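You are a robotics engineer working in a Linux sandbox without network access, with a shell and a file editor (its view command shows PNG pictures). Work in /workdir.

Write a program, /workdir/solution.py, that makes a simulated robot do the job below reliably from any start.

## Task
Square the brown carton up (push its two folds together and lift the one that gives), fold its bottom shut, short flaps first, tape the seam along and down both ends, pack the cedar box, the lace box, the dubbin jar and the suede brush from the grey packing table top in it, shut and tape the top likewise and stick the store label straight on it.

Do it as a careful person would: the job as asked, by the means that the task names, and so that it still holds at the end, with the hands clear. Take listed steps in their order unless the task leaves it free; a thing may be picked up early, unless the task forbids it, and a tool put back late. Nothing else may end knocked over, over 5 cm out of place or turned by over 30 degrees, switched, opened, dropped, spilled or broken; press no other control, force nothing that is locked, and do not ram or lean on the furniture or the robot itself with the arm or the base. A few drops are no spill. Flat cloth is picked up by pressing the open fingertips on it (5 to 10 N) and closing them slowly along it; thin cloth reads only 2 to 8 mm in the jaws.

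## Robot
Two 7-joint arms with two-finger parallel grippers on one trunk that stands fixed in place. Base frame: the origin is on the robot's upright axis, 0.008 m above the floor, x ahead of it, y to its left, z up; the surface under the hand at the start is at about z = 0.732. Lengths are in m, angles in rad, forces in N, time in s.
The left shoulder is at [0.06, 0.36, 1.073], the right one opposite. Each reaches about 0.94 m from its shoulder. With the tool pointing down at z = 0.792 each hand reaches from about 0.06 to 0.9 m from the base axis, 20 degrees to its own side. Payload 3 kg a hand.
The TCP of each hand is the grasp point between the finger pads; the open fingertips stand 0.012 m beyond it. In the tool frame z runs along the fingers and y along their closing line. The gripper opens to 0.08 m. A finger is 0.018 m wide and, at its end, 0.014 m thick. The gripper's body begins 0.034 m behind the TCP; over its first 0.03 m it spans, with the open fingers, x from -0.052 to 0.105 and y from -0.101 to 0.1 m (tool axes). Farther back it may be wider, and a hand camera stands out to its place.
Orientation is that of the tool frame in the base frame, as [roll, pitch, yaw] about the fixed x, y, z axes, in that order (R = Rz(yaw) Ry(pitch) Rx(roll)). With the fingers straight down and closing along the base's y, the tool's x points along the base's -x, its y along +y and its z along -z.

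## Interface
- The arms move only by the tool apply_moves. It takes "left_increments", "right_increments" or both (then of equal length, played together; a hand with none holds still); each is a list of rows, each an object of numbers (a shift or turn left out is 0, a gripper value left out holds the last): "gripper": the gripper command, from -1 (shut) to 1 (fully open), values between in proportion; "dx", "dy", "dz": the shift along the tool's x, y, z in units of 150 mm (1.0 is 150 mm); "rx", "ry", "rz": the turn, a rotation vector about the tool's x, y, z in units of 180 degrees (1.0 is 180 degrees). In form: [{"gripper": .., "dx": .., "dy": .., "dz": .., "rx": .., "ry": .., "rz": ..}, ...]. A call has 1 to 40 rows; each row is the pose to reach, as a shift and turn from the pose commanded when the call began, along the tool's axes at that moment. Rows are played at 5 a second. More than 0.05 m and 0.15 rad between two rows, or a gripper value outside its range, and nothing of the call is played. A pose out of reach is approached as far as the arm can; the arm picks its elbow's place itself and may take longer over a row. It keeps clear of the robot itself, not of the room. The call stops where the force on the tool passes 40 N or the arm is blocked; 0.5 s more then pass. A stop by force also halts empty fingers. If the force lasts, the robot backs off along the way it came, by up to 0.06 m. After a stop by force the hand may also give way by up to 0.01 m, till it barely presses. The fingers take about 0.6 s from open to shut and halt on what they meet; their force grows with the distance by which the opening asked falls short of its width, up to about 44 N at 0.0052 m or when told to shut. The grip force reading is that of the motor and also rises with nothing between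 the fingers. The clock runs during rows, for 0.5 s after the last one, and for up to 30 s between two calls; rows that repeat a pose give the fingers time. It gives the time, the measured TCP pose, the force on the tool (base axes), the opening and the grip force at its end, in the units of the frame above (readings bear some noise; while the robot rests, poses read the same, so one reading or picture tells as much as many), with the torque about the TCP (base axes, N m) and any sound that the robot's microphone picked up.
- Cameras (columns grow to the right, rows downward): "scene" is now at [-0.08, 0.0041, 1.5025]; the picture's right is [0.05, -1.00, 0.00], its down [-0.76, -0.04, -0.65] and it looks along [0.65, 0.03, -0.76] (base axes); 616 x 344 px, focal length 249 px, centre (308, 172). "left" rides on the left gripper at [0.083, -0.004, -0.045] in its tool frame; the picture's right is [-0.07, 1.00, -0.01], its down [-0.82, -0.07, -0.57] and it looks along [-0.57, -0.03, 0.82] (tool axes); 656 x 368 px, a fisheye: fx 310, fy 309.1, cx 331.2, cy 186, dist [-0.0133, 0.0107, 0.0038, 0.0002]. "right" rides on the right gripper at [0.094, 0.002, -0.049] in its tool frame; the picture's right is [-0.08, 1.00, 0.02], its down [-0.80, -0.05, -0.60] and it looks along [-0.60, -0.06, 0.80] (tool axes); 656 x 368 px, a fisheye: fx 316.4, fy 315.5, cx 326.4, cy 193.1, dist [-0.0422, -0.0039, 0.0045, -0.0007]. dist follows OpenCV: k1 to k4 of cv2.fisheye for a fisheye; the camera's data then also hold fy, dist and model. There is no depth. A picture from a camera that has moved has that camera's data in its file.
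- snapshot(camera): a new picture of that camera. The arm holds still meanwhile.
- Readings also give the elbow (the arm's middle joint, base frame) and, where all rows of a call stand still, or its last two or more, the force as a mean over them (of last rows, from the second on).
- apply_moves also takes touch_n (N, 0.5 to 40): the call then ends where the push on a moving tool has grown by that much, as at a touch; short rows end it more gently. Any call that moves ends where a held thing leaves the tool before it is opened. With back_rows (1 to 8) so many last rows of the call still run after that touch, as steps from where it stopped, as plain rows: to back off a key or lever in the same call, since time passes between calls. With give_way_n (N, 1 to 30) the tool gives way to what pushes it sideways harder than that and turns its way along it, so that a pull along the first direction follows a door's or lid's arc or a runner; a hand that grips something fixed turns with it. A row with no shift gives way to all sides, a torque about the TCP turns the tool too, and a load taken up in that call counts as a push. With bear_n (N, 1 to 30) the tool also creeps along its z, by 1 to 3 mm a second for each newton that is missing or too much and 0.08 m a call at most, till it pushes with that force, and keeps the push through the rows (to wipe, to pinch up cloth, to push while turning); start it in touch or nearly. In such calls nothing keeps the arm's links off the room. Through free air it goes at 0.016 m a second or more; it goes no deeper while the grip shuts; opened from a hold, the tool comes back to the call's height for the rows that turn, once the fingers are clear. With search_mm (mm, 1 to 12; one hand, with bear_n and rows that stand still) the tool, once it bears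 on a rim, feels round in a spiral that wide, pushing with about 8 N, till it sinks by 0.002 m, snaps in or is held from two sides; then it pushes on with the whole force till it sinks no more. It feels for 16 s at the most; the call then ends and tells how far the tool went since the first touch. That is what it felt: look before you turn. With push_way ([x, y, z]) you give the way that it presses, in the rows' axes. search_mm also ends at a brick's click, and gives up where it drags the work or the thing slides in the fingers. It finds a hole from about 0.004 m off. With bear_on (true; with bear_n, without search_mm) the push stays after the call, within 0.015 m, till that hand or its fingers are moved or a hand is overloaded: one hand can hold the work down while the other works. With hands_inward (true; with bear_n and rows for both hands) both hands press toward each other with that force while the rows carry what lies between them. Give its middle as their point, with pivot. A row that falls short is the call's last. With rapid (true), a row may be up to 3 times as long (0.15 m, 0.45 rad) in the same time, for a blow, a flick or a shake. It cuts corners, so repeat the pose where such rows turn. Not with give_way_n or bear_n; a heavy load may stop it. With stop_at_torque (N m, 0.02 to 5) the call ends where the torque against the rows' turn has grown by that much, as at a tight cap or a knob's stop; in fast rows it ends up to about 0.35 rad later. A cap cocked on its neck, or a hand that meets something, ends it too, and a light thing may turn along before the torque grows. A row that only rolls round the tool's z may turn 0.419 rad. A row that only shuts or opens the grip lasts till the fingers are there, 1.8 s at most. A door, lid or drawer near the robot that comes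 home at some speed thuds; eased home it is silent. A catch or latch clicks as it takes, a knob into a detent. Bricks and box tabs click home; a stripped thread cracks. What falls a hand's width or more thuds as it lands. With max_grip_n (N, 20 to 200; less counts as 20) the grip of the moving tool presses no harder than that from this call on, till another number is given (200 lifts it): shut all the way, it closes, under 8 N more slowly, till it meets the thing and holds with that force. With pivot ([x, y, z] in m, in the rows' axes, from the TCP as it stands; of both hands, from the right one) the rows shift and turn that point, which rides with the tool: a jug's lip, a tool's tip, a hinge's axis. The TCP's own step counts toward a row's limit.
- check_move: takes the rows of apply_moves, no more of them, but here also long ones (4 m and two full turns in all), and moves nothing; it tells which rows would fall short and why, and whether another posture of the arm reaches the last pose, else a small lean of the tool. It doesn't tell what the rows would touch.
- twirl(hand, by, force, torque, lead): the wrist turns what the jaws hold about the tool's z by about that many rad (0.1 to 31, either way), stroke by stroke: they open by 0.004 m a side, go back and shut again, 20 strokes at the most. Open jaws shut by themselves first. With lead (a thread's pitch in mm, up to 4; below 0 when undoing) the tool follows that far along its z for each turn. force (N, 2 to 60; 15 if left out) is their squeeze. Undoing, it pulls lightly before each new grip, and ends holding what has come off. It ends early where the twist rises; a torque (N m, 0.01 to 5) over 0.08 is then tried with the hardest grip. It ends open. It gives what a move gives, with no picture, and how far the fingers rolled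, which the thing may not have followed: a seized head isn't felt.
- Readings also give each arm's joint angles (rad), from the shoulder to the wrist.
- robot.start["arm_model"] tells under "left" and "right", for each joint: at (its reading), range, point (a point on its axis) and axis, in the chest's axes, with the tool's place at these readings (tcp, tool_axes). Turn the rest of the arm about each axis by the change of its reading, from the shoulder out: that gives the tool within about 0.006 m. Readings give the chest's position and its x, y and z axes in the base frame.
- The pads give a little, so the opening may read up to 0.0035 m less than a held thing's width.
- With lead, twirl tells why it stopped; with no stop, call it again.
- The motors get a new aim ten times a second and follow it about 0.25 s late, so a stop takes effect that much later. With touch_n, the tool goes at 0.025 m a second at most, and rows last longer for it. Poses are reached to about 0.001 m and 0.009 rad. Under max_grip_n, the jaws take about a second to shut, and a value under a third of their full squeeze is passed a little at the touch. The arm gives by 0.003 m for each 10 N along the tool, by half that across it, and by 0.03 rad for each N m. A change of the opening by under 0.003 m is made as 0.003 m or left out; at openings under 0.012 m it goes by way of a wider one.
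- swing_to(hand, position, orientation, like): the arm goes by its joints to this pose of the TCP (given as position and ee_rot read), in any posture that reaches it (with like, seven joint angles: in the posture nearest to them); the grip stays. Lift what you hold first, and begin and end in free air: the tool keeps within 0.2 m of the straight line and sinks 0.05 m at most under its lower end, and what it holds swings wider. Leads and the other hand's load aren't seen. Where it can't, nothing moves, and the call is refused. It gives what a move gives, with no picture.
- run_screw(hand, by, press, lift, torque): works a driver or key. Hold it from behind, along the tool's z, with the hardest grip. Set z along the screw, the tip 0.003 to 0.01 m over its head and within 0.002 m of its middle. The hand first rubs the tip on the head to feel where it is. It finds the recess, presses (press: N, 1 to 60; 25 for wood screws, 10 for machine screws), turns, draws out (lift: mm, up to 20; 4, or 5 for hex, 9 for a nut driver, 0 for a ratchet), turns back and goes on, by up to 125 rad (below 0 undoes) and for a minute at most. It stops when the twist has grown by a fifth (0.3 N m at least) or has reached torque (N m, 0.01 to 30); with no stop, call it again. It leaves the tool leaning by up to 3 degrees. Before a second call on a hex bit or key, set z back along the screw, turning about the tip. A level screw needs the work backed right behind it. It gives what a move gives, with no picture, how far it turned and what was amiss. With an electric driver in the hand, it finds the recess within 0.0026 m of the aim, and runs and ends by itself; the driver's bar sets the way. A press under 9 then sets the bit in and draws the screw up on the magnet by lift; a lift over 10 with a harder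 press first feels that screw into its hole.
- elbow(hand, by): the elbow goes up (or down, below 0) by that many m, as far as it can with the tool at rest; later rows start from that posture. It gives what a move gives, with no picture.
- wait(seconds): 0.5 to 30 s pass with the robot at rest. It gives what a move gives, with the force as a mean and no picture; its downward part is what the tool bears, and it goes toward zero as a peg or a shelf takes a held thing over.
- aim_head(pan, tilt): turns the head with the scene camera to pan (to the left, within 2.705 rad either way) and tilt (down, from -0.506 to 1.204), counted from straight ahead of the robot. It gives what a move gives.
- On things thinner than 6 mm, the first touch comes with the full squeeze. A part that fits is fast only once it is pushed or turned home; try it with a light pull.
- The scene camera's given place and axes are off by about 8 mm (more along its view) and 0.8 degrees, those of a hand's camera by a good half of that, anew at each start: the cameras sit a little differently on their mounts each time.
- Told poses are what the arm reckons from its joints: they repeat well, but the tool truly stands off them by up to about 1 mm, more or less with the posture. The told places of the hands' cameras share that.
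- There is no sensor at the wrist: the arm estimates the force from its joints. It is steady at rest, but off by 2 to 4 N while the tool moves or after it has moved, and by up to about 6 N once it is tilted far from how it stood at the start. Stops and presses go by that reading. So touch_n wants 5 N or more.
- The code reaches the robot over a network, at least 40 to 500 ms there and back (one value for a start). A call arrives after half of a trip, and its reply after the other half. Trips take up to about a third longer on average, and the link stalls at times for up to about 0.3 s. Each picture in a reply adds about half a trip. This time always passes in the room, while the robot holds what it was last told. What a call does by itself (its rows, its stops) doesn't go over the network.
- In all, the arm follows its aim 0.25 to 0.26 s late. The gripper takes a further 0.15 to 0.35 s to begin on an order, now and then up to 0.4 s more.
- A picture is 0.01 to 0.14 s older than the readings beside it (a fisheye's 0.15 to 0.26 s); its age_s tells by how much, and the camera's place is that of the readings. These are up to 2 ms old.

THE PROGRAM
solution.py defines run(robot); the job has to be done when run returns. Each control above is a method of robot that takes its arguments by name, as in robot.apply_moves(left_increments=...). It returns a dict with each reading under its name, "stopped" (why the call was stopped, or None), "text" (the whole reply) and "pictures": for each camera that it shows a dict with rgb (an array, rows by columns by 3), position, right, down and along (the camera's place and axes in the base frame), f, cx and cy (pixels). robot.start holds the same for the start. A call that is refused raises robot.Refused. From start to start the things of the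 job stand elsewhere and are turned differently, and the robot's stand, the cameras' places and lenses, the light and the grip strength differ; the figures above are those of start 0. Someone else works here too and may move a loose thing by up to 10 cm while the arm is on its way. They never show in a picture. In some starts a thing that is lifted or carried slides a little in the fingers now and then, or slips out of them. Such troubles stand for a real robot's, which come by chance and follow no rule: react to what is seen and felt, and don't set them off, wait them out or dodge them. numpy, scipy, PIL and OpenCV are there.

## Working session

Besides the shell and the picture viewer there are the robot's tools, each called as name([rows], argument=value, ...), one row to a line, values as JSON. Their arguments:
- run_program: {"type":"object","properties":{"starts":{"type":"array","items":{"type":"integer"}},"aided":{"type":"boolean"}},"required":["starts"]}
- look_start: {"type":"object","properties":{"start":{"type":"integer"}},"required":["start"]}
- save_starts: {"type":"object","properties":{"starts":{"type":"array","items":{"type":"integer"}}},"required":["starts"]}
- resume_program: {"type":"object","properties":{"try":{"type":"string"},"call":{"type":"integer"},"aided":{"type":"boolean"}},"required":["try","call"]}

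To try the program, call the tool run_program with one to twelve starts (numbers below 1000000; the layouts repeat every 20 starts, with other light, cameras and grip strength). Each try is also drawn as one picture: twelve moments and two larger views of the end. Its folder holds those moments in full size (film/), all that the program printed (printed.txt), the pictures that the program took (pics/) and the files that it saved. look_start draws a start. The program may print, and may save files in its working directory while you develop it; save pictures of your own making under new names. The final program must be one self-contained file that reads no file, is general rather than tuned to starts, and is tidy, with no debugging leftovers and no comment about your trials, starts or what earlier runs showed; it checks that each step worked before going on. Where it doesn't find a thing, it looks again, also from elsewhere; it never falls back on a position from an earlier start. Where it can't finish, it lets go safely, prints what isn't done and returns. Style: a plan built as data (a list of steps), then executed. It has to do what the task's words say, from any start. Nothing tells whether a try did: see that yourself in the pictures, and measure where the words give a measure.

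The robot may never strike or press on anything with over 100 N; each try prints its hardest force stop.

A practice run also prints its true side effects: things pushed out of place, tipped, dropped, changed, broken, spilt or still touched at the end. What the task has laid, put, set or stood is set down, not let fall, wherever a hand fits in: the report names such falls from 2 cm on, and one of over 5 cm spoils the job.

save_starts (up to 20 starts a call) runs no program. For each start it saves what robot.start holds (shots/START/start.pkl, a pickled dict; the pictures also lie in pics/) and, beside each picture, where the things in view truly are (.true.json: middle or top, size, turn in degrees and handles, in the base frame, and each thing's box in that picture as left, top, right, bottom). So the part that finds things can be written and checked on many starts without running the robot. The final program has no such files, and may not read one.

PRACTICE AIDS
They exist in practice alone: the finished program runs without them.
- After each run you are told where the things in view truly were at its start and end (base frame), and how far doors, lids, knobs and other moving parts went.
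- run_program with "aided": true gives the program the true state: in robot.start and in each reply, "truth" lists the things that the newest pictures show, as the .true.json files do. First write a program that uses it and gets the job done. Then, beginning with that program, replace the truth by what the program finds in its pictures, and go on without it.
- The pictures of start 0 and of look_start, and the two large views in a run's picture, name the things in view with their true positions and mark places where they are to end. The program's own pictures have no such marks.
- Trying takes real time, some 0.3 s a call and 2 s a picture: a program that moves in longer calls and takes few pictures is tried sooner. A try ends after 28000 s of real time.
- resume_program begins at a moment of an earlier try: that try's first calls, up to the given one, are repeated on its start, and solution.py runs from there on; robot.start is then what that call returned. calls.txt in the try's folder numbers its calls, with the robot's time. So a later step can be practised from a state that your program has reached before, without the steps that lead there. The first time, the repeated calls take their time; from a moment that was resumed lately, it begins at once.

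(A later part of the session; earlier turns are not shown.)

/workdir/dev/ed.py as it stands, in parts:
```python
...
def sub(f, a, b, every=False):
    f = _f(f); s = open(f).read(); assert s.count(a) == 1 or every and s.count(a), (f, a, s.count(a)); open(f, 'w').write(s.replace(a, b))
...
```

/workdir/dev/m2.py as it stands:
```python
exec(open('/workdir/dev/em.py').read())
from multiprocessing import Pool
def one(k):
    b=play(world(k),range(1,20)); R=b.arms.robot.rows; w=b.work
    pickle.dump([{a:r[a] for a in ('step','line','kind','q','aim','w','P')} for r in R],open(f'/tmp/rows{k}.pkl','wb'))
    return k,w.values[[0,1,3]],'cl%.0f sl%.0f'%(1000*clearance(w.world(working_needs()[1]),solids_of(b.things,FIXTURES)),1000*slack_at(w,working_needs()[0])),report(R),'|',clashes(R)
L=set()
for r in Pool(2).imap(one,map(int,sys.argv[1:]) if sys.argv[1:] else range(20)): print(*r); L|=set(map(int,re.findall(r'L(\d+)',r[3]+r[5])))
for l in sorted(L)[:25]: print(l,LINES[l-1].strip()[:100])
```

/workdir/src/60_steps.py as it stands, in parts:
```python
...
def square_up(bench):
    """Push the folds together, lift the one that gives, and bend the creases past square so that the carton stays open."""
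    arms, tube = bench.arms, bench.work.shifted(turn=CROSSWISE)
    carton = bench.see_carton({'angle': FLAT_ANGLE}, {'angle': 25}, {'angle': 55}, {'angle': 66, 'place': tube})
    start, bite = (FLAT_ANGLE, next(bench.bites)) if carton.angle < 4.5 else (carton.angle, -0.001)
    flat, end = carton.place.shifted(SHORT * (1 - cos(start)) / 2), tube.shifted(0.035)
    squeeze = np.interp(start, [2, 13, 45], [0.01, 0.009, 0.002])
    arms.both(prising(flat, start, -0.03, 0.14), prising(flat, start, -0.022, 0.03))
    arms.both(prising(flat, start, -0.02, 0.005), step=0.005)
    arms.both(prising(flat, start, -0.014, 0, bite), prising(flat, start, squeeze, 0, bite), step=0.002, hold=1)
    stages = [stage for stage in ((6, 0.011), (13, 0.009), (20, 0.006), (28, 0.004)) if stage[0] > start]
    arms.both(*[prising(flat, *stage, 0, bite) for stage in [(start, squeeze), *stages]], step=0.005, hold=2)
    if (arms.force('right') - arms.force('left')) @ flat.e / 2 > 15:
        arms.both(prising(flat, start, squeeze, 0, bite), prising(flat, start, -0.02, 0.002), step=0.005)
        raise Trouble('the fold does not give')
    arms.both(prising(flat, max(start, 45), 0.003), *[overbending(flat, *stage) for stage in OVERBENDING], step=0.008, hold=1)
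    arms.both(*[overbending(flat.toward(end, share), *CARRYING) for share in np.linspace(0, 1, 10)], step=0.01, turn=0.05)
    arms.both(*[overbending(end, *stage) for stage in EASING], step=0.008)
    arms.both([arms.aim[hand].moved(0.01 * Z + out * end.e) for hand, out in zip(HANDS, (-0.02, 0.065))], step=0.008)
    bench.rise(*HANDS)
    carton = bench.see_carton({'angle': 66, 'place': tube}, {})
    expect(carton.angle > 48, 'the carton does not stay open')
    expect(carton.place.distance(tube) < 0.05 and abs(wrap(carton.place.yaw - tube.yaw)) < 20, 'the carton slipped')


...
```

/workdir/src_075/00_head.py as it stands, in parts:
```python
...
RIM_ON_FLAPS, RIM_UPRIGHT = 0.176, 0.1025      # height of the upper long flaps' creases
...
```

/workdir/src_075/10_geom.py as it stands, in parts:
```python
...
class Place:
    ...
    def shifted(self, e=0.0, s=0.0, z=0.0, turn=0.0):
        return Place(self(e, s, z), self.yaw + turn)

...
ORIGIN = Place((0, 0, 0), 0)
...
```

```bash
cd /workdir && cat src/30_poses.py src/10_geom.py
```

```text
# ---------------------------------------------------------------- where the hands go

TIP = 0.011      # from the TCP to the fingertips


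def fingertip(point, R, width, edge=0, side=0.0):
    """The pose that puts the fingertips on a point: edge 1 is their camera side, -1 the other."""
    return Pose(point - R @ [0.009 * edge, side, TIP], R, width)


def sliding(flat, hold, up):
    """Both hands side by side on the flat carton."""
    line = flat.shifted(*hold[:2], turn=hold[2])
    return tuple(fingertip(line(0, 0.1 * side, FLAT_THICKNESS + up), pointing(-Z, side * line.s), 0) for side in (1, -1))


def at_folds(flat, a, b, tilt_a, tilt_b):
    """Both hands against the folds of the lying carton, which are at a and b (along, up)."""
    return tuple(fingertip(flat(along - FLAT_LENGTH / 2, 0, up), leaning(inward, tilt, -inward), 0, edge=-1)
                 for (along, up), tilt, inward in ((a, tilt_a, flat.e), (b, tilt_b, -flat.e)))


def prising(flat, angle, squeeze, up=0.0, bite=0.0):
    """The folds pushed together and the right one lifted, till the walls stand at that angle.

    The fingertips' edges have to meet the folds level with the creases, or the carton locks; bite raises the right one.
    """
    return at_folds(flat, (squeeze / 2, up + BOARD + 0.001),
                    (LONG + SHORT * cos(angle) - squeeze / 2, up + BOARD + 0.0013 + SHORT * sin(angle) + bite), 7, 12)


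def overbending(flat, angle, slope, tilt_a, tilt_b, squeeze, lift):
    """The open carton between the hands, with the line between its folds rising at that slope."""
    diagonal = np.array([LONG + SHORT * cos(angle), SHORT * sin(angle)])
    rocked = max(heading(diagonal) - slope, 0)
    a = np.array([LONG - LONG * cos(rocked), LONG * sin(rocked) + lift + BOARD])
    b = a + (np.linalg.norm(diagonal) - squeeze) * np.array([cos(slope), sin(slope)])
    return at_folds(flat, a, b, tilt_a, tilt_b)


# Angle between the walls, slope between the folds, lean of each hand, squeeze and lift.
OVERBENDING = ((55, 12, 12, 12, 0.003, 0.004), (70, 5, 18, 14, 0.002, 0.006), (90, 0, 25, 16, 0.001, 0.008),
               (108, 0, 31, 16, 0, 0.008), (126, 0, 40, 16, 0, 0.008))
CARRYING = (115, 0, 33, 16, 0, 0.05)
EASING = ((115, 0, 33, 16, 0, 0.015), (115, 12, 38, 12, 0, 0.004), (105, 18, 36, 12, 0, 0.002), (95, 22, 32, 12, 0, 0.002),
          (85, 25, 27, 12, 0, 0.002), (75, 27, 21, 12, 0, 0.002))


def upending(tube, height, angle, lift, width=0):
    """The right hand on the upper bottom flap of the lying tube, which is tipped up by that angle."""
    turn = rot(-tube.e, angle)
    middle = tube(0, 0, TUBE_LENGTH / 2 * sin(angle) + (height / 2 + 0.002) * cos(angle) + lift)
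    return Pose(middle + turn @ (-(TUBE_LENGTH / 2 - 0.02) * tube.s + height / 2 * Z),
                turn @ pointing(tube.s, tube.e), width)


def on_flap(crease, inward, angle, radius, off):
    """A point off the outer face of a flap that is folded inward by that angle."""
    return crease + radius * (sin(angle) * inward + cos(angle) * Z) + off * (sin(angle) * Z - cos(angle) * inward)


def on_bottom_short_flaps(rim, angle, off=0.0, up=0.0):
    """Both hands on the short flaps of the carton that stands crosswise, leaning out past its upright long flaps."""
    return tuple(Pose(on_flap(rim(end * LONG / 2, -0.008, up - BOARD), -end * rim.e, angle, 0.042, 0.0175 + off),
                      leaning(-end * rim.e, 42, -rim.s), 0) for end in (-1, 1))


def on_top_short_flaps(rim, angle, off=0.0, up=0.0):
    """The left hand on the far short flap and the right on the near one, equally far from the creases."""
    poses = []
    for end, tilt in ((1, 10), (-1, 40)):
        inward = -end * rim.e
        R = leaning(inward, tilt, end * rim.s)
        bulk = 0.014 * abs((cos(angle) * inward - sin(angle) * Z) @ R[:, 1])
        radius = np.interp(angle, [0, 30, 80], [0.068 - 0.014 * sin(tilt), 0.066 - 0.014 * sin(tilt + 30), 0.043])
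        poses.append(fingertip(on_flap(rim(end * LONG / 2, 0, up - BOARD), inward, angle, radius, bulk + off), R, 0))
    return tuple(poses)


def holding_short_flaps(rim, up):
    return Pose(rim(0, 0.04, up + 0.002), pointing(-Z, rim.s), JAW_LIMIT)


def on_long_flap(rim, hand, angle, up=0.0, by_edge=False):
    """A hand on the long flap on its side. The right one ends nearly upright, to hold the carton.

    An empty carton would slide from a plain push, so there the sloping fingertips press on the flap's edge.
    """
    inward = -SIDE[hand] * rim.s
    e, last_tilt = {'left': (0.0, 33), 'right': (0.03, 13)}[hand]
    tilt = np.interp(angle, [-25, 0, 57, 90] if by_edge else [-20, 20, 57, 90], [33 * by_edge, 33, 33, last_tilt])
    R = leaning(inward, tilt, -inward)
    off = BOARD + 0.018 * sin(max(0, angle + tilt - 90))
    if by_edge:
        radius, off = np.interp(angle, [0, 12, 35, 55, 90], [0.083, 0.079, 0.077, 0.072, 0.06]), off * ramp(angle, 0, 40)
    else:
        radius = np.interp(angle, [-25, -10, 50, 90], [FLAP, 0.066, 0.066, 0.055])
    point = on_flap(rim(e, SIDE[hand] * SHORT / 2, up), inward, angle, radius, off)
    return fingertip(point + R[:, 2] * TIP * ramp(angle, -10, -25), R, JAW_LIMIT, edge=-1)


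def holding_long_flaps(face, up, width):
    return fingertip(face(-0.07, 0, up), leaning(face.e, 10, -face.e), width, edge=1)


def pressing(face, e, s, up, width=0, tilt=10):
    """The left fingertips on the carton's upper face."""
    return fingertip(face(e, s, up), leaning(-face.s, tilt, face.s), width, edge=1)


def spreading(rim, angle, radius=0.062):
    """Both hands inside the long flaps, which are bent outward by that angle."""
    return tuple(Pose(on_flap(rim(0, side * SHORT / 2), side * rim.s, angle, radius, 0.017),
                      leaning(-side * rim.s, 18 - 10 * ramp(angle, 0, 45), side * rim.s), 0) for side in (1, -1))


def holding_gun(origin, axes, seat=GUN_SEAT):
    x, z, lean = seat
    return Pose(origin + axes @ [x, GUN_HANDLE_Y, z], axes @ leaning(X, lean, -X))


def gun_in_hand(hand, seat, points):
    """Where points of the gun are, with the hand at that pose."""
    grip = holding_gun(0, np.eye(3), seat)
    return hand.world((points - grip.p) @ grip.R)


def rearing_gun(place, share, seat=GUN_SEAT):
    """The gun part of the way from lying at a place to hanging nose down.

    Its nose stays just over the table meanwhile: held out level, its weight would twist it in the fingers.
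    """
    axes = rot(Z, place.yaw * (1 - share)) @ rot(Y, 75 * share) @ rot(X, 90 * share ** 1.5)
    pose = holding_gun(0, axes, seat)
    lowest = (corners_of(KINDS['tape gun'].solids) @ axes[2]).min()
    into_reach = np.clip(0.55 - place.origin[0], -0.12, 0.06) * share
    return Pose(place(seat[0] + into_reach, GUN_HANDLE_Y, pose.p[2] - lowest + 0.003 * (share > 0)), pose.R)


def taping(face, e, up, pitch, seat=GUN_SEAT):
    """The gun over the seam, nose down by that pitch, with the roller's axle at (e, up)."""
    axes = rot(face.s, pitch) @ np.column_stack([face.e, Z, -face.s])
    return holding_gun(face(e, 0, up) - axes @ GUN_ROLLER, axes, seat)


def clamping(place, angle, below, squeeze, lift):
    """Both hands against the long walls, that far below the taped face, with the carton turned over by that angle."""
    half = (RIM_ON_FLAPS + BOARD) / 2
    turn, tilt = rot(place.s, angle), 13 * (1 - angle / 90)
    middle = place(0, 0, (LONG / 2 + BOARD) * abs(sin(angle)) + half * abs(cos(angle)) + lift)
    edge = -1 if tilt > 0 else 1
    poses = []
    for inward in (-place.s, place.s):
        point = -0.05 * place.e + (half - below - 0.009 * edge) * Z - inward * (SHORT / 2 + BOARD + 0.001 - squeeze)
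        poses.append(fingertip(middle + turn @ point, turn @ leaning(inward, 90 - tilt, -Z), JAW_LIMIT, edge))
    return tuple(poses)


def reaching_in(place, roll, tilt, e, s, up, width=None):
    """The left hand in the open carton, with its palm lengthwise between the short walls."""
    R = rot(place.s, -roll) @ rot(place.e, tilt) @ pointing(-Z, place.s)
    return Pose(place(e + 0.074 * (R[:, 2] @ place.e), s, up), R, width)


def gripping(name, place, turn, lean=None):
    """The left hand round one of the goods, with its camera turned by that angle from the thing's length."""
    (_, width, height), (off_middle, depth, packing_lean), _ = GOODS[name]
    along = place.shifted(turn=turn)
    return Pose(along(off_middle, 0, height - depth), leaning(along.e, packing_lean if lean is None else lean, along.e),
                width + 0.024)


def dragging(name, place, turn):
    return fingertip(place(z=GOODS[name].size[2]), upright(place.yaw + turn), 0)


def peeling(label, side, slant, out, up, width):
    """The right hand at a front corner of the label, with its lower pad that far outside it and above the feeder.

    The fingers come from that side, or slant from there toward the front.
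    """
    toward = -side * label.s * cos(slant) - label.e * sin(slant)
    R = leaning(toward, 57, side * np.cross(Z, toward))
    pad = label(0.0355 + 0.003 * sin(slant), side * 0.026, FEEDER_HEIGHT + up) - out * toward
    return Pose(pad + R[:, 1] * np.sign(R[2, 1]) * width / 2, R, width)


def laying_label(spot, side, slant, up, width, back=0.0, dip=3):
    """The right hand that holds the label by that corner, level over a spot."""
    toward = spot.s * cos(slant) + side * spot.e * sin(slant)
    return Pose(spot(-side * 0.0355, -LABEL_WIDTH / 2, up + width / 2) - back * toward,
                rot(spot.s, dip * side) @ pointing(toward, side * np.cross(Z, toward)), width)


# ---------------------------------------------------------------- geometry

def sin(degrees):
    return np.sin(np.radians(degrees))


def cos(degrees):
    return np.cos(np.radians(degrees))


def ramp(x, low, high):
    return np.clip((x - low) / (high - low), 0, 1)


def unit(v):
    v = np.asarray(v, float)
    return v / np.maximum(np.linalg.norm(v, axis=-1, keepdims=True), 1e-12)


def heading(v):
    return float(np.degrees(np.arctan2(v[1], v[0])))


def wrap(angle, period=360):
    return (angle + period / 2) % period - period / 2


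def rot(axis, degrees):
    return Rotation.from_rotvec(unit(axis) * np.radians(degrees)).as_matrix()


def pointing(fingers, camera):
    """Tool orientation with the fingers along one direction and the camera toward another."""
    z = unit(fingers)
    x = unit(camera - np.dot(camera, z) * z)
    return np.column_stack([x, np.cross(z, x), z])


def leaning(toward, degrees, camera):
    """Tool orientation with the fingers down and tipped toward a level direction."""
    return pointing(toward * sin(degrees) - Z * cos(degrees), camera)


def upright(camera_heading):
    return pointing(-Z, rot(Z, camera_heading) @ X)


class Pose(namedtuple('Pose', 'p R width', defaults=[None])):
    """Place and orientation of a tool, and the opening of its jaws (None leaves them be)."""

    def moved(self, shift):
        return self._replace(p=self.p + shift)

    def world(self, points):
        return self.p + np.asarray(points) @ self.R.T

    def jaws(self, width):
        return self._replace(width=width)


class Place:
    """A level frame on the table: e runs along a thing, s to the left of that."""

    def __init__(self, origin, yaw):
        self.origin, self.yaw = np.array(origin, float), float(yaw)
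        self.e = np.array([cos(yaw), sin(yaw), 0.0])
        self.s = np.array([-sin(yaw), cos(yaw), 0.0])
        self.axes = np.array([self.e, self.s, Z])
        self.values = np.array([*self.origin, self.yaw])

    def __call__(self, e=0.0, s=0.0, z=0.0):
        return self.origin + e * self.e + s * self.s + z * Z

    def world(self, points):
        return self.origin + np.asarray(points) @ self.axes

    def put(self, solids):
        return [self.world(solid) for solid in solids]

    def local(self, points):
        return (np.asarray(points) - self.origin) @ self.axes.T

    def shifted(self, e=0.0, s=0.0, z=0.0, turn=0.0):
        return Place(self(e, s, z), self.yaw + turn)

    def toward(self, other, share, turn_share=None):
        turn = wrap(other.yaw - self.yaw) * (share if turn_share is None else turn_share)
        return Place(self.origin + share * (other.origin - self.origin), self.yaw + turn)

    def distance(self, other):
        return float(np.linalg.norm((self.origin - other.origin)[:2]))


ORIGIN = Place((0, 0, 0), 0)


def lattice(e, s, z=0.0):
    return np.stack(np.broadcast_arrays(np.reshape(e, (-1, 1)), np.reshape(s, (1, -1)), z), -1).astype(float)


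def patch(length, width, z, e=0.0, s=0.0, count=(5, 3)):
    return lattice(e + length * np.linspace(-0.5, 0.5, count[0]), s + width * np.linspace(-0.5, 0.5, count[1]), z).reshape(-1, 3)


def border(length, width, z, count=(8, 5)):
    return np.vstack([patch(length, width, z, count=(count[0], 2)), patch(length, 0.6 * width, z, count=(2, count[1] - 2))])


def ring(radius, z, e=0.0, s=0.0, count=16):
    angles = np.arange(count) * 360 / count
    return np.column_stack([e + radius * cos(angles), s + radius * sin(angles), np.full(count, z)])


def prism(base, rise):
    """A convex solid, as its two end faces."""
    return np.array([base, np.add(base, rise)], float)


def block(length, width, top, e=0.0, s=0.0, foot=0.0):
    return prism(patch(length, width, foot, e, s, (2, 2))[[0, 1, 3, 2]], (top - foot) * Z)


def drum(radius, top, e=0.0, s=0.0, foot=0.0):
    return prism(ring(radius, foot, e, s), (top - foot) * Z)


def corners_of(solids):
    return np.vstack([solid.reshape(-1, 3) for solid in solids])


@functools.lru_cache(1000)
def hull(coordinates):
    planes = np.unique(ConvexHull(np.reshape(coordinates, (-1, 3))).equations.round(7), axis=0)
    return planes[:, :3], planes[:, 3]


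def planes_of(solid):
    return hull(tuple(solid.flat))


def edge_samples(solids, spacing):
    """Points along the solids' edges, each as two corner numbers and the share of the way between them."""
    pairs, first = [], 0
    for solid in solids:
        n = solid.shape[1]
        for k in range(n):
            pairs += [(first + a, first + b) for a, b in ((k, (k + 1) % n), (n + k, n + (k + 1) % n), (k, n + k))]
        first += 2 * n
    corners = corners_of(solids)
    counts = [int(round(np.linalg.norm(corners[a] - corners[b]) / spacing)) for a, b in pairs]
    ends = np.repeat(pairs, counts, axis=0)
    return ends[:, 0], ends[:, 1], np.concatenate([(np.arange(n) + 0.5) / max(n, 1) for n in counts])[:, None]


def wireframe(solids):
    corners, (a, b, share) = corners_of(solids), edge_samples(solids, 0.025)
    return np.vstack([corners, corners[a] + share * (corners[b] - corners[a])])


def first_hit(solids, eye, points):
    """How far along the way from the eye to each point the solids are met (1: at the point, inf: never)."""
    first = np.full(points.shape[:-1], np.inf)
    for normals, offsets in map(planes_of, solids):
        along = (points - eye) @ normals.T + 1e-12
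        cut = -(normals @ eye + offsets) / along
        enters, leaves = np.where(along < 0, cut, 0).max(-1), np.where(along > 0, cut, np.inf).min(-1)
        first = np.where(enters < leaves, np.minimum(first, enters), first)
    return first


def clearance(points, solids):
    """The least gap between each set of points and the solids. Heights are better known, so they count threefold."""
    scale = np.array([1, 1, 3])
    return np.min([(points @ (normals * scale).T + offsets).max(-1).min(-1)
                   for normals, offsets in (planes_of(solid * scale) for solid in solids)], axis=0)
```

```bash
cd /workdir && cat src/50_layout.py && cat build.py dev/ov.py dev/lg.sh dev/ed.py
```

```text
# ---------------------------------------------------------------- making room

SHOULDER = {hand: np.array([0.06, 0.36 * SIDE[hand], 1.073]) for hand in HANDS}
ARM_FOLDED, ARM_STRETCHED = 0.22, 0.712      # from the shoulder to the wrist
CROSSWISE = -90                               # turn of the lying and of the newly stood carton from the work place


def slack(hand, points, directions):
    """How much an arm has to spare, folding or stretching, with its TCP at the points and its fingers along the directions."""
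    arm = points - 0.207 * directions - SHOULDER[hand]
    axial = (arm * directions).sum(-1)
    length = np.hypot(axial, np.sqrt((arm ** 2).sum(-1) - axial ** 2) - 0.088)
    return np.min(np.minimum(length - ARM_FOLDED, ARM_STRETCHED - length))


def within_reach(hand, pose):
    """A pose in free air, shifted toward the shoulder or away from it as far as the arm needs."""
    inward = unit((SHOULDER[hand] - pose.p) * [1, 1, 0])
    shifts = sorted(np.arange(-0.3, 0.3, 0.005), key=abs)
    return max((pose.moved(shift * inward) for shift in shifts), key=lambda pose: min(slack(hand, pose.p, pose.R[:, 2]), 0.01))


def slack_at(place, poses):
    """The least slack of {hand: poses} that are given about the origin and carried out at that place."""
    return min(slack(hand, place.world([pose.p for pose in path]), np.array([pose.R[:, 2] for pose in path]) @ place.axes)
               for hand, path in poses.items())


def ease(hand, pose, solids):
    """The least margin that a pose leaves: to the solids, to the arm's reach and to the stops of the wrist."""
    twist = np.degrees(tip_and_twist(hand, pose.R)[2])
    from_middle = abs(twist - heading(pose.p - SHOULDER[hand]) - 180 + 45 * SIDE[hand])
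    from_stop = min(160 - from_middle, abs(wrap(twist - WRIST_STOP[hand])))
    return min(clearance(pose.world(hand_points(pose.width)), solids), slack(hand, pose.p, pose.R[:, 2]), from_stop / 1000)


def underside(*clouds):
    """Of many points, the lowest over each small square of the table."""
    points = np.vstack(clouds)
    points = points[np.argsort(points[:, 2])]
    return points[np.unique(np.rint(points[:, :2] / 0.015), axis=0, return_index=True)[1]]


def swept(poses):
    return [pose.world(hand_points(pose.width or 0)) for path in poses.values() for pose in path]


def on_table(table, points):
    """How far points lie inside the table's front and side edges."""
    local = table.local(points)
    return np.minimum(local[..., 0], TABLE_WIDTH / 2 - np.abs(local[..., 1]))


def lack(margin, wanted):
    return (np.maximum(wanted - np.asarray(margin), 0) / 0.01) ** 2


def squaring_needs():
    """The poses that squaring up takes, and the room, about the flat carton."""
    pairs = [prising(ORIGIN, 2, -0.02), prising(ORIGIN, 2, 0.012), prising(ORIGIN, 45, 0),
             *(overbending(ORIGIN, *stage) for stage in OVERBENDING[::2])]
    poses = dict(zip(HANDS, zip(*pairs)))
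    return poses, underside(patch(FLAT_LENGTH, TUBE_LENGTH, 0, count=(13, 9)), *swept(poses))


@functools.lru_cache(None)
def working_needs():
    """The poses that all later steps take, and the room, about the work place."""
    rim, tube = ORIGIN.shifted(z=RIM_UPRIGHT), ORIGIN.shifted(turn=CROSSWISE)
    pairs = [clamping(ORIGIN, angle, below, squeeze, 0) for below, angles in ((0.025, range(0, 91, 15)), (0.088, range(90, 181, 15)))
             for angle in angles for squeeze in (0, -0.015)]
    pairs += [overbending(tube.shifted(0.035), *EASING[-1]), overbending(tube.shifted(0.015), *EASING[-1]), spreading(rim, 105)]
    pairs += [tuple(on_long_flap(rim, hand, -80) for hand in HANDS)]
    pairs += [on_top_short_flaps(rim, angle, 0.02) for angle in (0, 119)]
    guns = [taping(ORIGIN.shifted(z=height + BOARD), *stage) for height in (RIM_ON_FLAPS, RIM_UPRIGHT)
            for stage in ((0.14, -0.055, 88), (0.14, 0.03, 88), (0.02, 0.012, 88), (-0.11, 0.012, 40), (-0.14, -0.05, 35))]
    left, right = zip(*pairs)
    poses = {'left': left, 'right': [*right, *guns, upending(tube, 0.14, 0, 0), upending(tube, 0.14, 90, 0.02)]}
    gun = wireframe(KINDS['tape gun'].solids)
    cartons = [wireframe(Carton(tube, 'lying', 66).solids), wireframe(Carton(ORIGIN, 'upright', 90, (-105, 0, -105, 0)).solids),
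               *(ring(radius, 0, count=32) for radius in np.arange(0.01, 0.17, 0.03))]
    return poses, underside(*swept(poses), *(gun_in_hand(pose, GUN_SEAT, gun) for pose in guns), *cartons)


def sliding_path(start, goal, count=7):
    """The flat carton on its way; it gets clear of its neighbours before most of the turn."""
    return [start.toward(goal, min(1.5 * share, 1), share ** 1.5) for share in np.linspace(0, 1, count)]


def sliding_hold(path):
    """Where on the flat carton (e, s, turn) the fingertips can best follow it along that path."""
    middle = path[0].toward(path[-1], 0.5)
    turn = heading(middle.origin) / 2 - middle.yaw

    def merit(hold):
        tips = np.abs([pose.p[:2] for pose in sliding(ORIGIN, hold, 0)])
        on_sheet = np.min([FLAT_LENGTH / 2 - 0.022, TUBE_LENGTH / 2 - 0.022] - tips)
        reach = min(slack(hand, pose.p, -Z) for place in path for hand, pose in zip(HANDS, sliding(place, hold, 0.05)))
        return 10 * min(on_sheet, 0) + min(reach, 0.03) - 0.05 * np.hypot(*hold[:2])

    return max(itertools.product(np.arange(-0.1, 0.11, 0.02), np.arange(-0.1, 0.11, 0.02), [turn]), key=merit)


def solids_of(things, names):
    return [solid for name in names for solid in things[name].put(KINDS[name].solids)]


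def in_the_way(things, name, room):
    return clearance(room, solids_of(things, [name])) < 0.015


def cheapest(places, first_costs, further_cost):
    """The place of the least whole cost; the further cost is worked out only where it can matter."""
    best, least = None, np.inf
    for k in np.argsort(first_costs)[:600]:
        if first_costs[k] >= least:
            break
        cost = first_costs[k] + further_cost(places[k])
        if cost < least:
            best, least = places[k], cost
    return best


def choose_work_place(things):
    table, (poses, room) = things['table'], working_needs()
    fixtures = solids_of(things, FIXTURES)
    places = [Place((x, y, table.origin[2]), yaw)
              for x in np.arange(0.49, 0.63, 0.01) for y in np.arange(0.02, 0.34, 0.01) for yaw in (0, 3, 6)]
    costs = [lack(slack_at(place, poses), 0.025) + lack(on_table(table, place.world(patch(LONG, SHORT, 0))).min(), 0.02)
             + 8 * np.linalg.norm(place.origin[:2] - (0.55, 0.08)) + 0.03 * abs(place.yaw - 3) for place in places]
    return cheapest(places, costs, lambda place: lack(clearance(place.world(room), fixtures), 0.03)
                    + 0.3 * sum(in_the_way(things, name, place.world(room)) for name in GOODS))


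def choose_squaring_place(things, flat, work):
    table, (poses, room) = things['table'], squaring_needs()
    fixtures, sheet = solids_of(things, FIXTURES), border(FLAT_LENGTH, TUBE_LENGTH, 0.01, (14, 8))
    gap = min(clearance(flat.world(sheet), fixtures), 0.01)
    staying = [name for name in GOODS if not in_the_way(things, name, work.world(working_needs()[1]))]
    places = [flat] + [Place(work(e, s), yaw) for e in np.arange(-0.1, 0.11, 0.02) for s in np.arange(-0.1, 0.15, 0.01)
                       for yaw in range(-120, -59, 10)]
    costs = [lack(slack_at(place, poses), 0.03) + lack(on_table(table, place.world(patch(0.4, WALL, 0))).min(), 0.025)
             + 3 * place.distance(work) + (wrap(place.yaw + 85) / 40) ** 4 + 0.4 * (place is not flat)
             + place.distance(flat) + abs(wrap(place.yaw - flat.yaw)) / 200 for place in places]

    def further_cost(place):
        way = np.vstack([step.world(sheet) for step in sliding_path(flat, place)])
        return (lack(clearance(place.world(room), fixtures), 0.022) + lack(clearance(way, fixtures), gap)
                + 0.3 * sum(in_the_way(things, name, np.vstack([way, place.world(room)])) for name in staying))

    return cheapest(places, costs, further_cost)


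def room_needed(flat, squaring, work):
    sheet = patch(FLAT_LENGTH, TUBE_LENGTH, 0, count=(13, 9))
    return underside(work.world(working_needs()[1]), squaring.world(squaring_needs()[1]),
                     *(step.world(sheet) for step in sliding_path(flat, squaring)))


def grip_turns(name):
    return range(0, 360, 30 if name == 'dubbin jar' else 180)


def easiest_grip(name, place, solids):
    """The turn of the hand that takes a thing best for packing, and the margin that it leaves."""
    margins = {turn: ease('left', gripping(name, place, turn), solids) for turn in grip_turns(name)}
    turn = max(margins, key=lambda turn: min(margins[turn], 0.02) - abs(wrap(place.yaw + turn - 90)) / 1e5)
    return turn, margins[turn]


def round_open_carton(things, name, work):
    """What stands on the table when a thing's turn to be packed has come."""
    order = list(GOODS)
    return solids_of(things, [*FIXTURES, *order[order.index(name) + 1:]]) + work.put([block(LONG + 0.03, SHORT + 0.15, RIM_UPRIGHT + FLAP)])


def can_stay(things, name, room, work):
    return not in_the_way(things, name, room) and easiest_grip(name, things[name], round_open_carton(things, name, work))[1] > 0.007


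def possible_grips(name, place, solids, margin):
    """The turns and leans with which the hand can take a thing, leaving that margin."""
    return [(turn, lean) for lean in (8, 0, 20, -15, 32, -30) for turn in grip_turns(name)
            if ease('left', gripping(name, place, turn, lean), solids) > margin]


def choose_parking(things, name, solids, room, work, margin):
    """The nearest spot out of the way from which a thing can be packed, with the turn and lean of a grip to get it there."""
    table, place, shape = things['table'], things[name], wireframe(KINDS[name].solids)
    later, grips = round_open_carton(things, name, work), possible_grips(name, place, solids, margin)[:8]
    spots = [table.shifted(e, s, turn=turn) for e in np.arange(0.05, 0.5, 0.02) for s in np.arange(-0.1, 0.56, 0.02)
             for turn in range(0, 360, 30)]
    low = cKDTree(room[room[:, 2] < table.origin[2] + GOODS[name].size[2] + 0.007, :2])
    for spot in sorted(spots, key=lambda spot: spot.distance(place) + abs(wrap(spot.yaw - place.yaw)) / 2000) if grips else ():
        points = spot.world(shape)
        if (on_table(table, points).min() > 0.015 + margin and low.query(points[:, :2])[0].min() > 0.025
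                and clearance(points, solids) > 0.012 + 2 * margin and easiest_grip(name, spot, later)[1] > 0.016):
            for grip in grips:
                if ease('left', gripping(name, spot, *grip), solids) > margin:
                    return spot, grip
    return None


def choose_drag(name, place, solids):
    """The nearest spot with room for a grip to which a thing can be dragged, and the turn of the hand that drags it."""
    shape = wireframe(KINDS[name].solids)
    gap = min(clearance(place.world(shape), solids), 0.008)
    turn = max(range(0, 360, 10), key=lambda turn: ease('left', dragging(name, place, turn), solids))
    for length, way in itertools.product(np.arange(0.02, 0.15, 0.01), range(0, 360, 15)):
        path = [place.shifted(far * cos(way), far * sin(way)) for far in np.linspace(length, 0, 5)]
        if (all(clearance(spot.world(shape), solids) >= gap for spot in path) and possible_grips(name, path[0], solids, 0.015)
                and all(ease('left', dragging(name, spot, turn), solids) > 0 for spot in path)):
            return path[0], turn
    return None


"""build.py [run first] [last] : dev build (optionally resuming at step `first` of a run);  build.py final"""
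import os, sys, glob, re, pickle, base64
src = ''.join(open(f).read() for f in sorted(glob.glob('/workdir/src/*.py'))); a = sys.argv[1:]
if a == ['final']:
    src = ''.join(l for l in src.splitlines(True) if '# DEV' not in l)
else:
    calls, state, first = 0, None, 0
    if a and not a[0].isdigit():
        first = int(a[1]); calls, st = pickle.load(open(glob.glob(f'/workdir/runs/{a[0]}/states.pkl')[0], 'rb'))[first]; state = base64.b64encode(pickle.dumps(st)).decode(); print('resume', a[0], 'call', calls); a = a[2:]
    names = re.findall(r'^def (\w+)', open('/workdir/src/60_steps.py').read(), re.M)
    src += f'\nCALLS0, STATE, FIRST, LAST, STEPNAMES = {calls}, {state!r}, {first}, {int(a[0]) if a else 99}, {names}\n' + open('/workdir/dev/ov.py').read()
if os.environ.get('EXP'): src += open(os.environ['EXP']).read() + "\nSTEPNAMES.append('exp'); PLAN = (PLAN if LAST < 99 else []) + [wrapped(98, Step('exp', exp))]\n"
compile(src, 's', 'exec'); open('/workdir/solution.py', 'w').write(src)


# ---- dev overlay
import pickle, base64, traceback, time
np.set_printoptions(precision=3, suppress=True, linewidth=200)
REC, TRUE, STATES, LOG, QS = [], {}, {}, [], []
def truth(o):
    t = o.get('truth', [])
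    if isinstance(t, dict): t = t.get('things', t)
    return {x['name']: x for x in t}
def TL(): return TRUE.get('store label', dict(centre=[0, 0, 0], yaw=0, foot_top_z=0))
def log(*a): LOG.append(' '.join(map(str, a)))
LIM = {'left': [[-2.86234, 2.86234], [-1.72788, 1.72788], [-2.86234, 2.86234], [0.10472, 3.03687], [-2.86234, 2.86234], [-0.57596, 3.12414], [-3.64774, 2.07694]], 'right': [[-2.86234, 2.86234], [-1.72788, 1.72788], [-2.86234, 2.86234], [0.10472, 3.03687], [-2.86234, 2.86234], [-0.57596, 3.12414], [-3.64774, 2.07694]]}
class Dev: calls = CALLS0; step = -1
_call, _look, _fit, _find = Arms.call, Bench.look, Bench.see_carton, Bench.find
def jm(arms, h):
    q = np.array(arms.readings[h + '_joint angles']); lim = np.array(LIM[h]); m = np.minimum(q - lim[:, 0], lim[:, 1] - q)
    return f' J{m.argmin() + 1}:{m.min():.2f}' if m.min() < 0.15 else ''
def call(self, control, **kw):
    o = _call(self, control, **kw); Dev.calls += 1
    if control not in ('snapshot', 'check_move'):
        QS.append((Dev.calls, [(o[h + '_joint angles'], o[h + '_position'], o[h + '_ee_rot']) for h in HANDS]))
        fr = [f for f in traceback.extract_stack() if f.name in STEPNAMES]
        log(f"  #{Dev.calls} t{o['time_s']:.0f} L{fr[-1].lineno if fr else 0}", *[f"{h[0]}{'*' if h + '_increments' in kw else ''} {self.pose(h).p} F{self.force(h).round().astype(int)} w{self.width(h) * 1000:.1f}{jm(self, h)}" for h in HANDS], (o['stopped'] or '')[:150], *[l[:160] for l in o['text'].split('\n') if 'heard' in l or 'out of reach' in l])
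    return o
def look(self, *names):
    V = []
    for c in names or self.cameras:
        V += _look(self, c); o = self.arms.readings; p = dict(o['pictures'][c]); p['rgb'] = cv2.imencode('.png', np.ascontiguousarray(p['rgb']))[1]; t = truth(o)
        REC.append(dict(tag=Dev.step, call=Dev.calls, cam=c, pic=p, tool=V[-1].tool and tuple(V[-1].tool), truth=t)); TRUE.update({k: {**v, 'call': Dev.calls} for k, v in t.items()})
    g = TRUE.get('red tape gun')
    if self.arms.holds['right'] and self.arms.holds['right'][0] == 0.015 and g: p = self.arms.pose('right'); log('GUN in hand', p.R.T @ (g['centre'] - p.p), 'tilt', g['tilt'])
    return V
def true_carton():
    d = {k[13:]: v for k, v in TRUE.items() if k.startswith('brown carton') and v['call'] > Dev.calls - 3}; s = ''
    for a, b in (('left wall', 'right wall'), ('', 'back wall')):
        if a in d and b in d: s = f"{(np.array(d[a]['centre']) + d[b]['centre']) / 2}"
    if '' in d: s += f" yaw {d['']['yaw']} tilt {d['']['tilt']}"
    return s + ' ' + ' '.join(f"{''.join(w[0] for w in k.split())}={v['now']:.0f}" for k, v in sorted(d.items()) if abs(v.get('now', 0)) > 1.5)
def see_carton(self, *a, **k):
    try: return _fit(self, *a, **k)
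    finally:
        c = max(self.fits, key=lambda f: f.agreement).values
        log(f'CARTON {c.stance} {c.place.origin[:2]} {c.place.yaw:.1f} {c.angle:.1f} {np.round(c.flaps).astype(int)} agr', *[f'{f.agreement:.2f}' for f in self.fits], '| true', true_carton())
def find_(self, name, views, near=None):
    p = _find(self, name, views, near); t = TRUE.get({'tape gun': 'red tape gun', 'label': 'store label'}.get(name, name))
    log('FIND', name, *(['none'] if p is None else [p.values[[0, 1, 3]], np.round(p.info, 2), t and ((p.origin - t['centre'])[:2] * 1000).round()])); return p
Arms.call, Bench.look, Bench.see_carton, Bench.find = call, look, see_carton, find_
def enc(x):
    if isinstance(x, Place): return ('P', x.values.tolist())
    if isinstance(x, Camera): return ('K', {k: enc(v) for k, v in vars(x).items()})
    if isinstance(x, Pose): return ('O', [enc(v) for v in x])
    if isinstance(x, Carton): return ('C', [enc(v) for v in x])
    if isinstance(x, dict): return ('D', {k: enc(v) for k, v in x.items()})
    if isinstance(x, np.ndarray): return ('A', x.tolist())
    return ('V', x)
def dec(x):
    k, v = x
    if k == 'K': c = Camera((0, 0)); vars(c).update({a: dec(b) for a, b in v.items()}); return c
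    return {'P': lambda: Place(v[:3], v[3]), 'O': lambda: Pose(*map(dec, v)), 'C': lambda: Carton(*map(dec, v)), 'D': lambda: {a: dec(b) for a, b in v.items()}, 'A': lambda: np.array(v), 'V': lambda: v}[k]()
_init, _run = Bench.__init__, run
def init(self, robot):
    _init(self, robot); Dev.bench = self
    if STATE: vars(self).update(dec(pickle.loads(base64.b64decode(STATE))))
Bench.__init__ = init
def snapshot_state(bench): return (Dev.calls, enc({k: v for k, v in vars(bench).items() if k not in ('arms', 'fits', 'views', 'bites')}))
def wrapped(i, step):
    def do(bench, *a):
        Dev.step = i; STATES.setdefault(i, snapshot_state(bench)); log(f'STEP {i} {step.what} @{Dev.calls}')
        try: r = step.do(bench, *a)
        except Exception as x: log('FAIL', repr(x)[:200], [f.lineno for f in traceback.extract_tb(x.__traceback__)]); bench.look(); raise
        STATES[i + 1] = snapshot_state(bench); return r
    return step._replace(do=do)
PLAN = [wrapped(i, s) for i, s in enumerate(PLAN)][FIRST:LAST]
def run(robot):
    try: _run(robot)
    except Exception as x:
        if not isinstance(x, Trouble): print(traceback.format_exc()[-700:])
        Dev.bench.look()
    finally:
        STATES['end'] = snapshot_state(Dev.bench); STATES['q'] = QS
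        pickle.dump(REC, open('rec.pkl', 'wb')); pickle.dump(STATES, open('states.pkl', 'wb')); open('log.txt', 'w').write('\n'.join(LOG) + '\n')
#!/bin/bash
# lg.sh run [tail-lines] : log of a run without the routine lines
f=$(ls -d /workdir/runs/$1* | tail -1)/log.txt
if [ -n "$2" ]; then tail -n $2 $f | cut -c1-230; else grep -v '^  #' $f | cut -c1-230; fi

import glob
def _f(f): return glob.glob(f'/workdir/src/{f}*')[0] if f[:2].isdigit() else f
def sub(f, a, b, every=False):
    f = _f(f); s = open(f).read(); assert s.count(a) == 1 or every and s.count(a), (f, a, s.count(a)); open(f, 'w').write(s.replace(a, b))
def between(f, a, b, new):
    f = _f(f); s = open(f).read(); i = s.index(a); j = s.index(b, i + 1) if b else len(s); open(f, 'w').write(s[:i] + new + s[j:])
```

```bash
cd /workdir && cat > /tmp/e.py <<'EOF'
exec(open('dev/ed.py').read())
sub('50', '''def squaring_needs():''', '''def lying_place(work):
    """Where the squared carton is laid down, far enough out for the right hand to get in front of it."""
    return work.shifted(0.02, turn=CROSSWISE)


def squaring_needs():''')
sub('50', "rim, tube = ORIGIN.shifted(z=RIM_UPRIGHT), ORIGIN.shifted(turn=CROSSWISE)", "rim, tube = ORIGIN.shifted(z=RIM_UPRIGHT), lying_place(ORIGIN)")
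sub('60', "arms, tube = bench.arms, bench.work.shifted(turn=CROSSWISE)", "arms, tube = bench.arms, lying_place(bench.work)")
EOF
python3 /tmp/e.py && python3 build.py && OMP_NUM_THREADS=1 python3 dev/m2.py | cut -c1-200 | head -50
```

```text
0 [0.58 0.08 0.  ] cl30 sl37  | 
1 [0.54 0.08 6.  ] cl32 sl27  | 
2 [0.49 0.1  3.  ] cl34 sl28 s8L1334r:J4=4 s17L1334r:J4=4 | 
3 [0.51 0.18 0.  ] cl25 sl24  | s8L1543r:label=2 s17L1543r:label=2
4 [0.57 0.05 3.  ] cl47 sl26  | 
5 [0.53 0.08 3.  ] cl87 sl26  | 
6 [0.55 0.11 6.  ] cl27 sl37  | 
7 [0.58 0.04 3.  ] cl47 sl28  | s8L1550r:label=-4 s17L1550r:label=-4
8 [0.56 0.11 3.  ] cl28 sl31  | 
9 [0.56 0.06 3.  ] cl39 sl30 s1L1363l:J4=6 | 
10 [0.56 0.09 3.  ] cl107 sl43  | 
11 [0.55 0.08 6.  ] cl25 sl31  | 
12 [0.6  0.07 6.  ] cl59 sl20  | 
13 [0.54 0.11 3.  ] cl29 sl45 s1L1361l:J7=0 | 
14 [0.55 0.08 3.  ] cl38 sl39  | 
15 [0.55 0.08 3.  ] cl47 sl38  | 
16 [0.53 0.08 3.  ] cl41 sl26  | 
17 [0.49 0.11 0.  ] cl30 sl52 s1L1368l:J4=6 s11L1647l:J4=7 | 
18 [0.52 0.2  0.  ] cl10 sl5  | 
19 [0.52 0.08 3.  ] cl74 sl24  | 
1334 arms.move(hand, pose.moved(0.035 * Z))
1361 arms.move(hand, pose.jaws(0), step=0.002, touch_n=9)
1363 bench.rise(hand)
1368 bench.arms.shift('left', 0.065 * Z, step=0.025)
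1543 arms.move('right', *[rearing_gun(place, share, seat_at(place)) for share in np.linspace(0.1, 1, 10)]
1550 arms.move('right', *[rearing_gun(place, share, seat) for share in np.linspace(1, 0.02, 11)], step=0.
1647 bench.rise('left')
```

```bash
cd /workdir && python3 build.py
```

```text
(no output)
```

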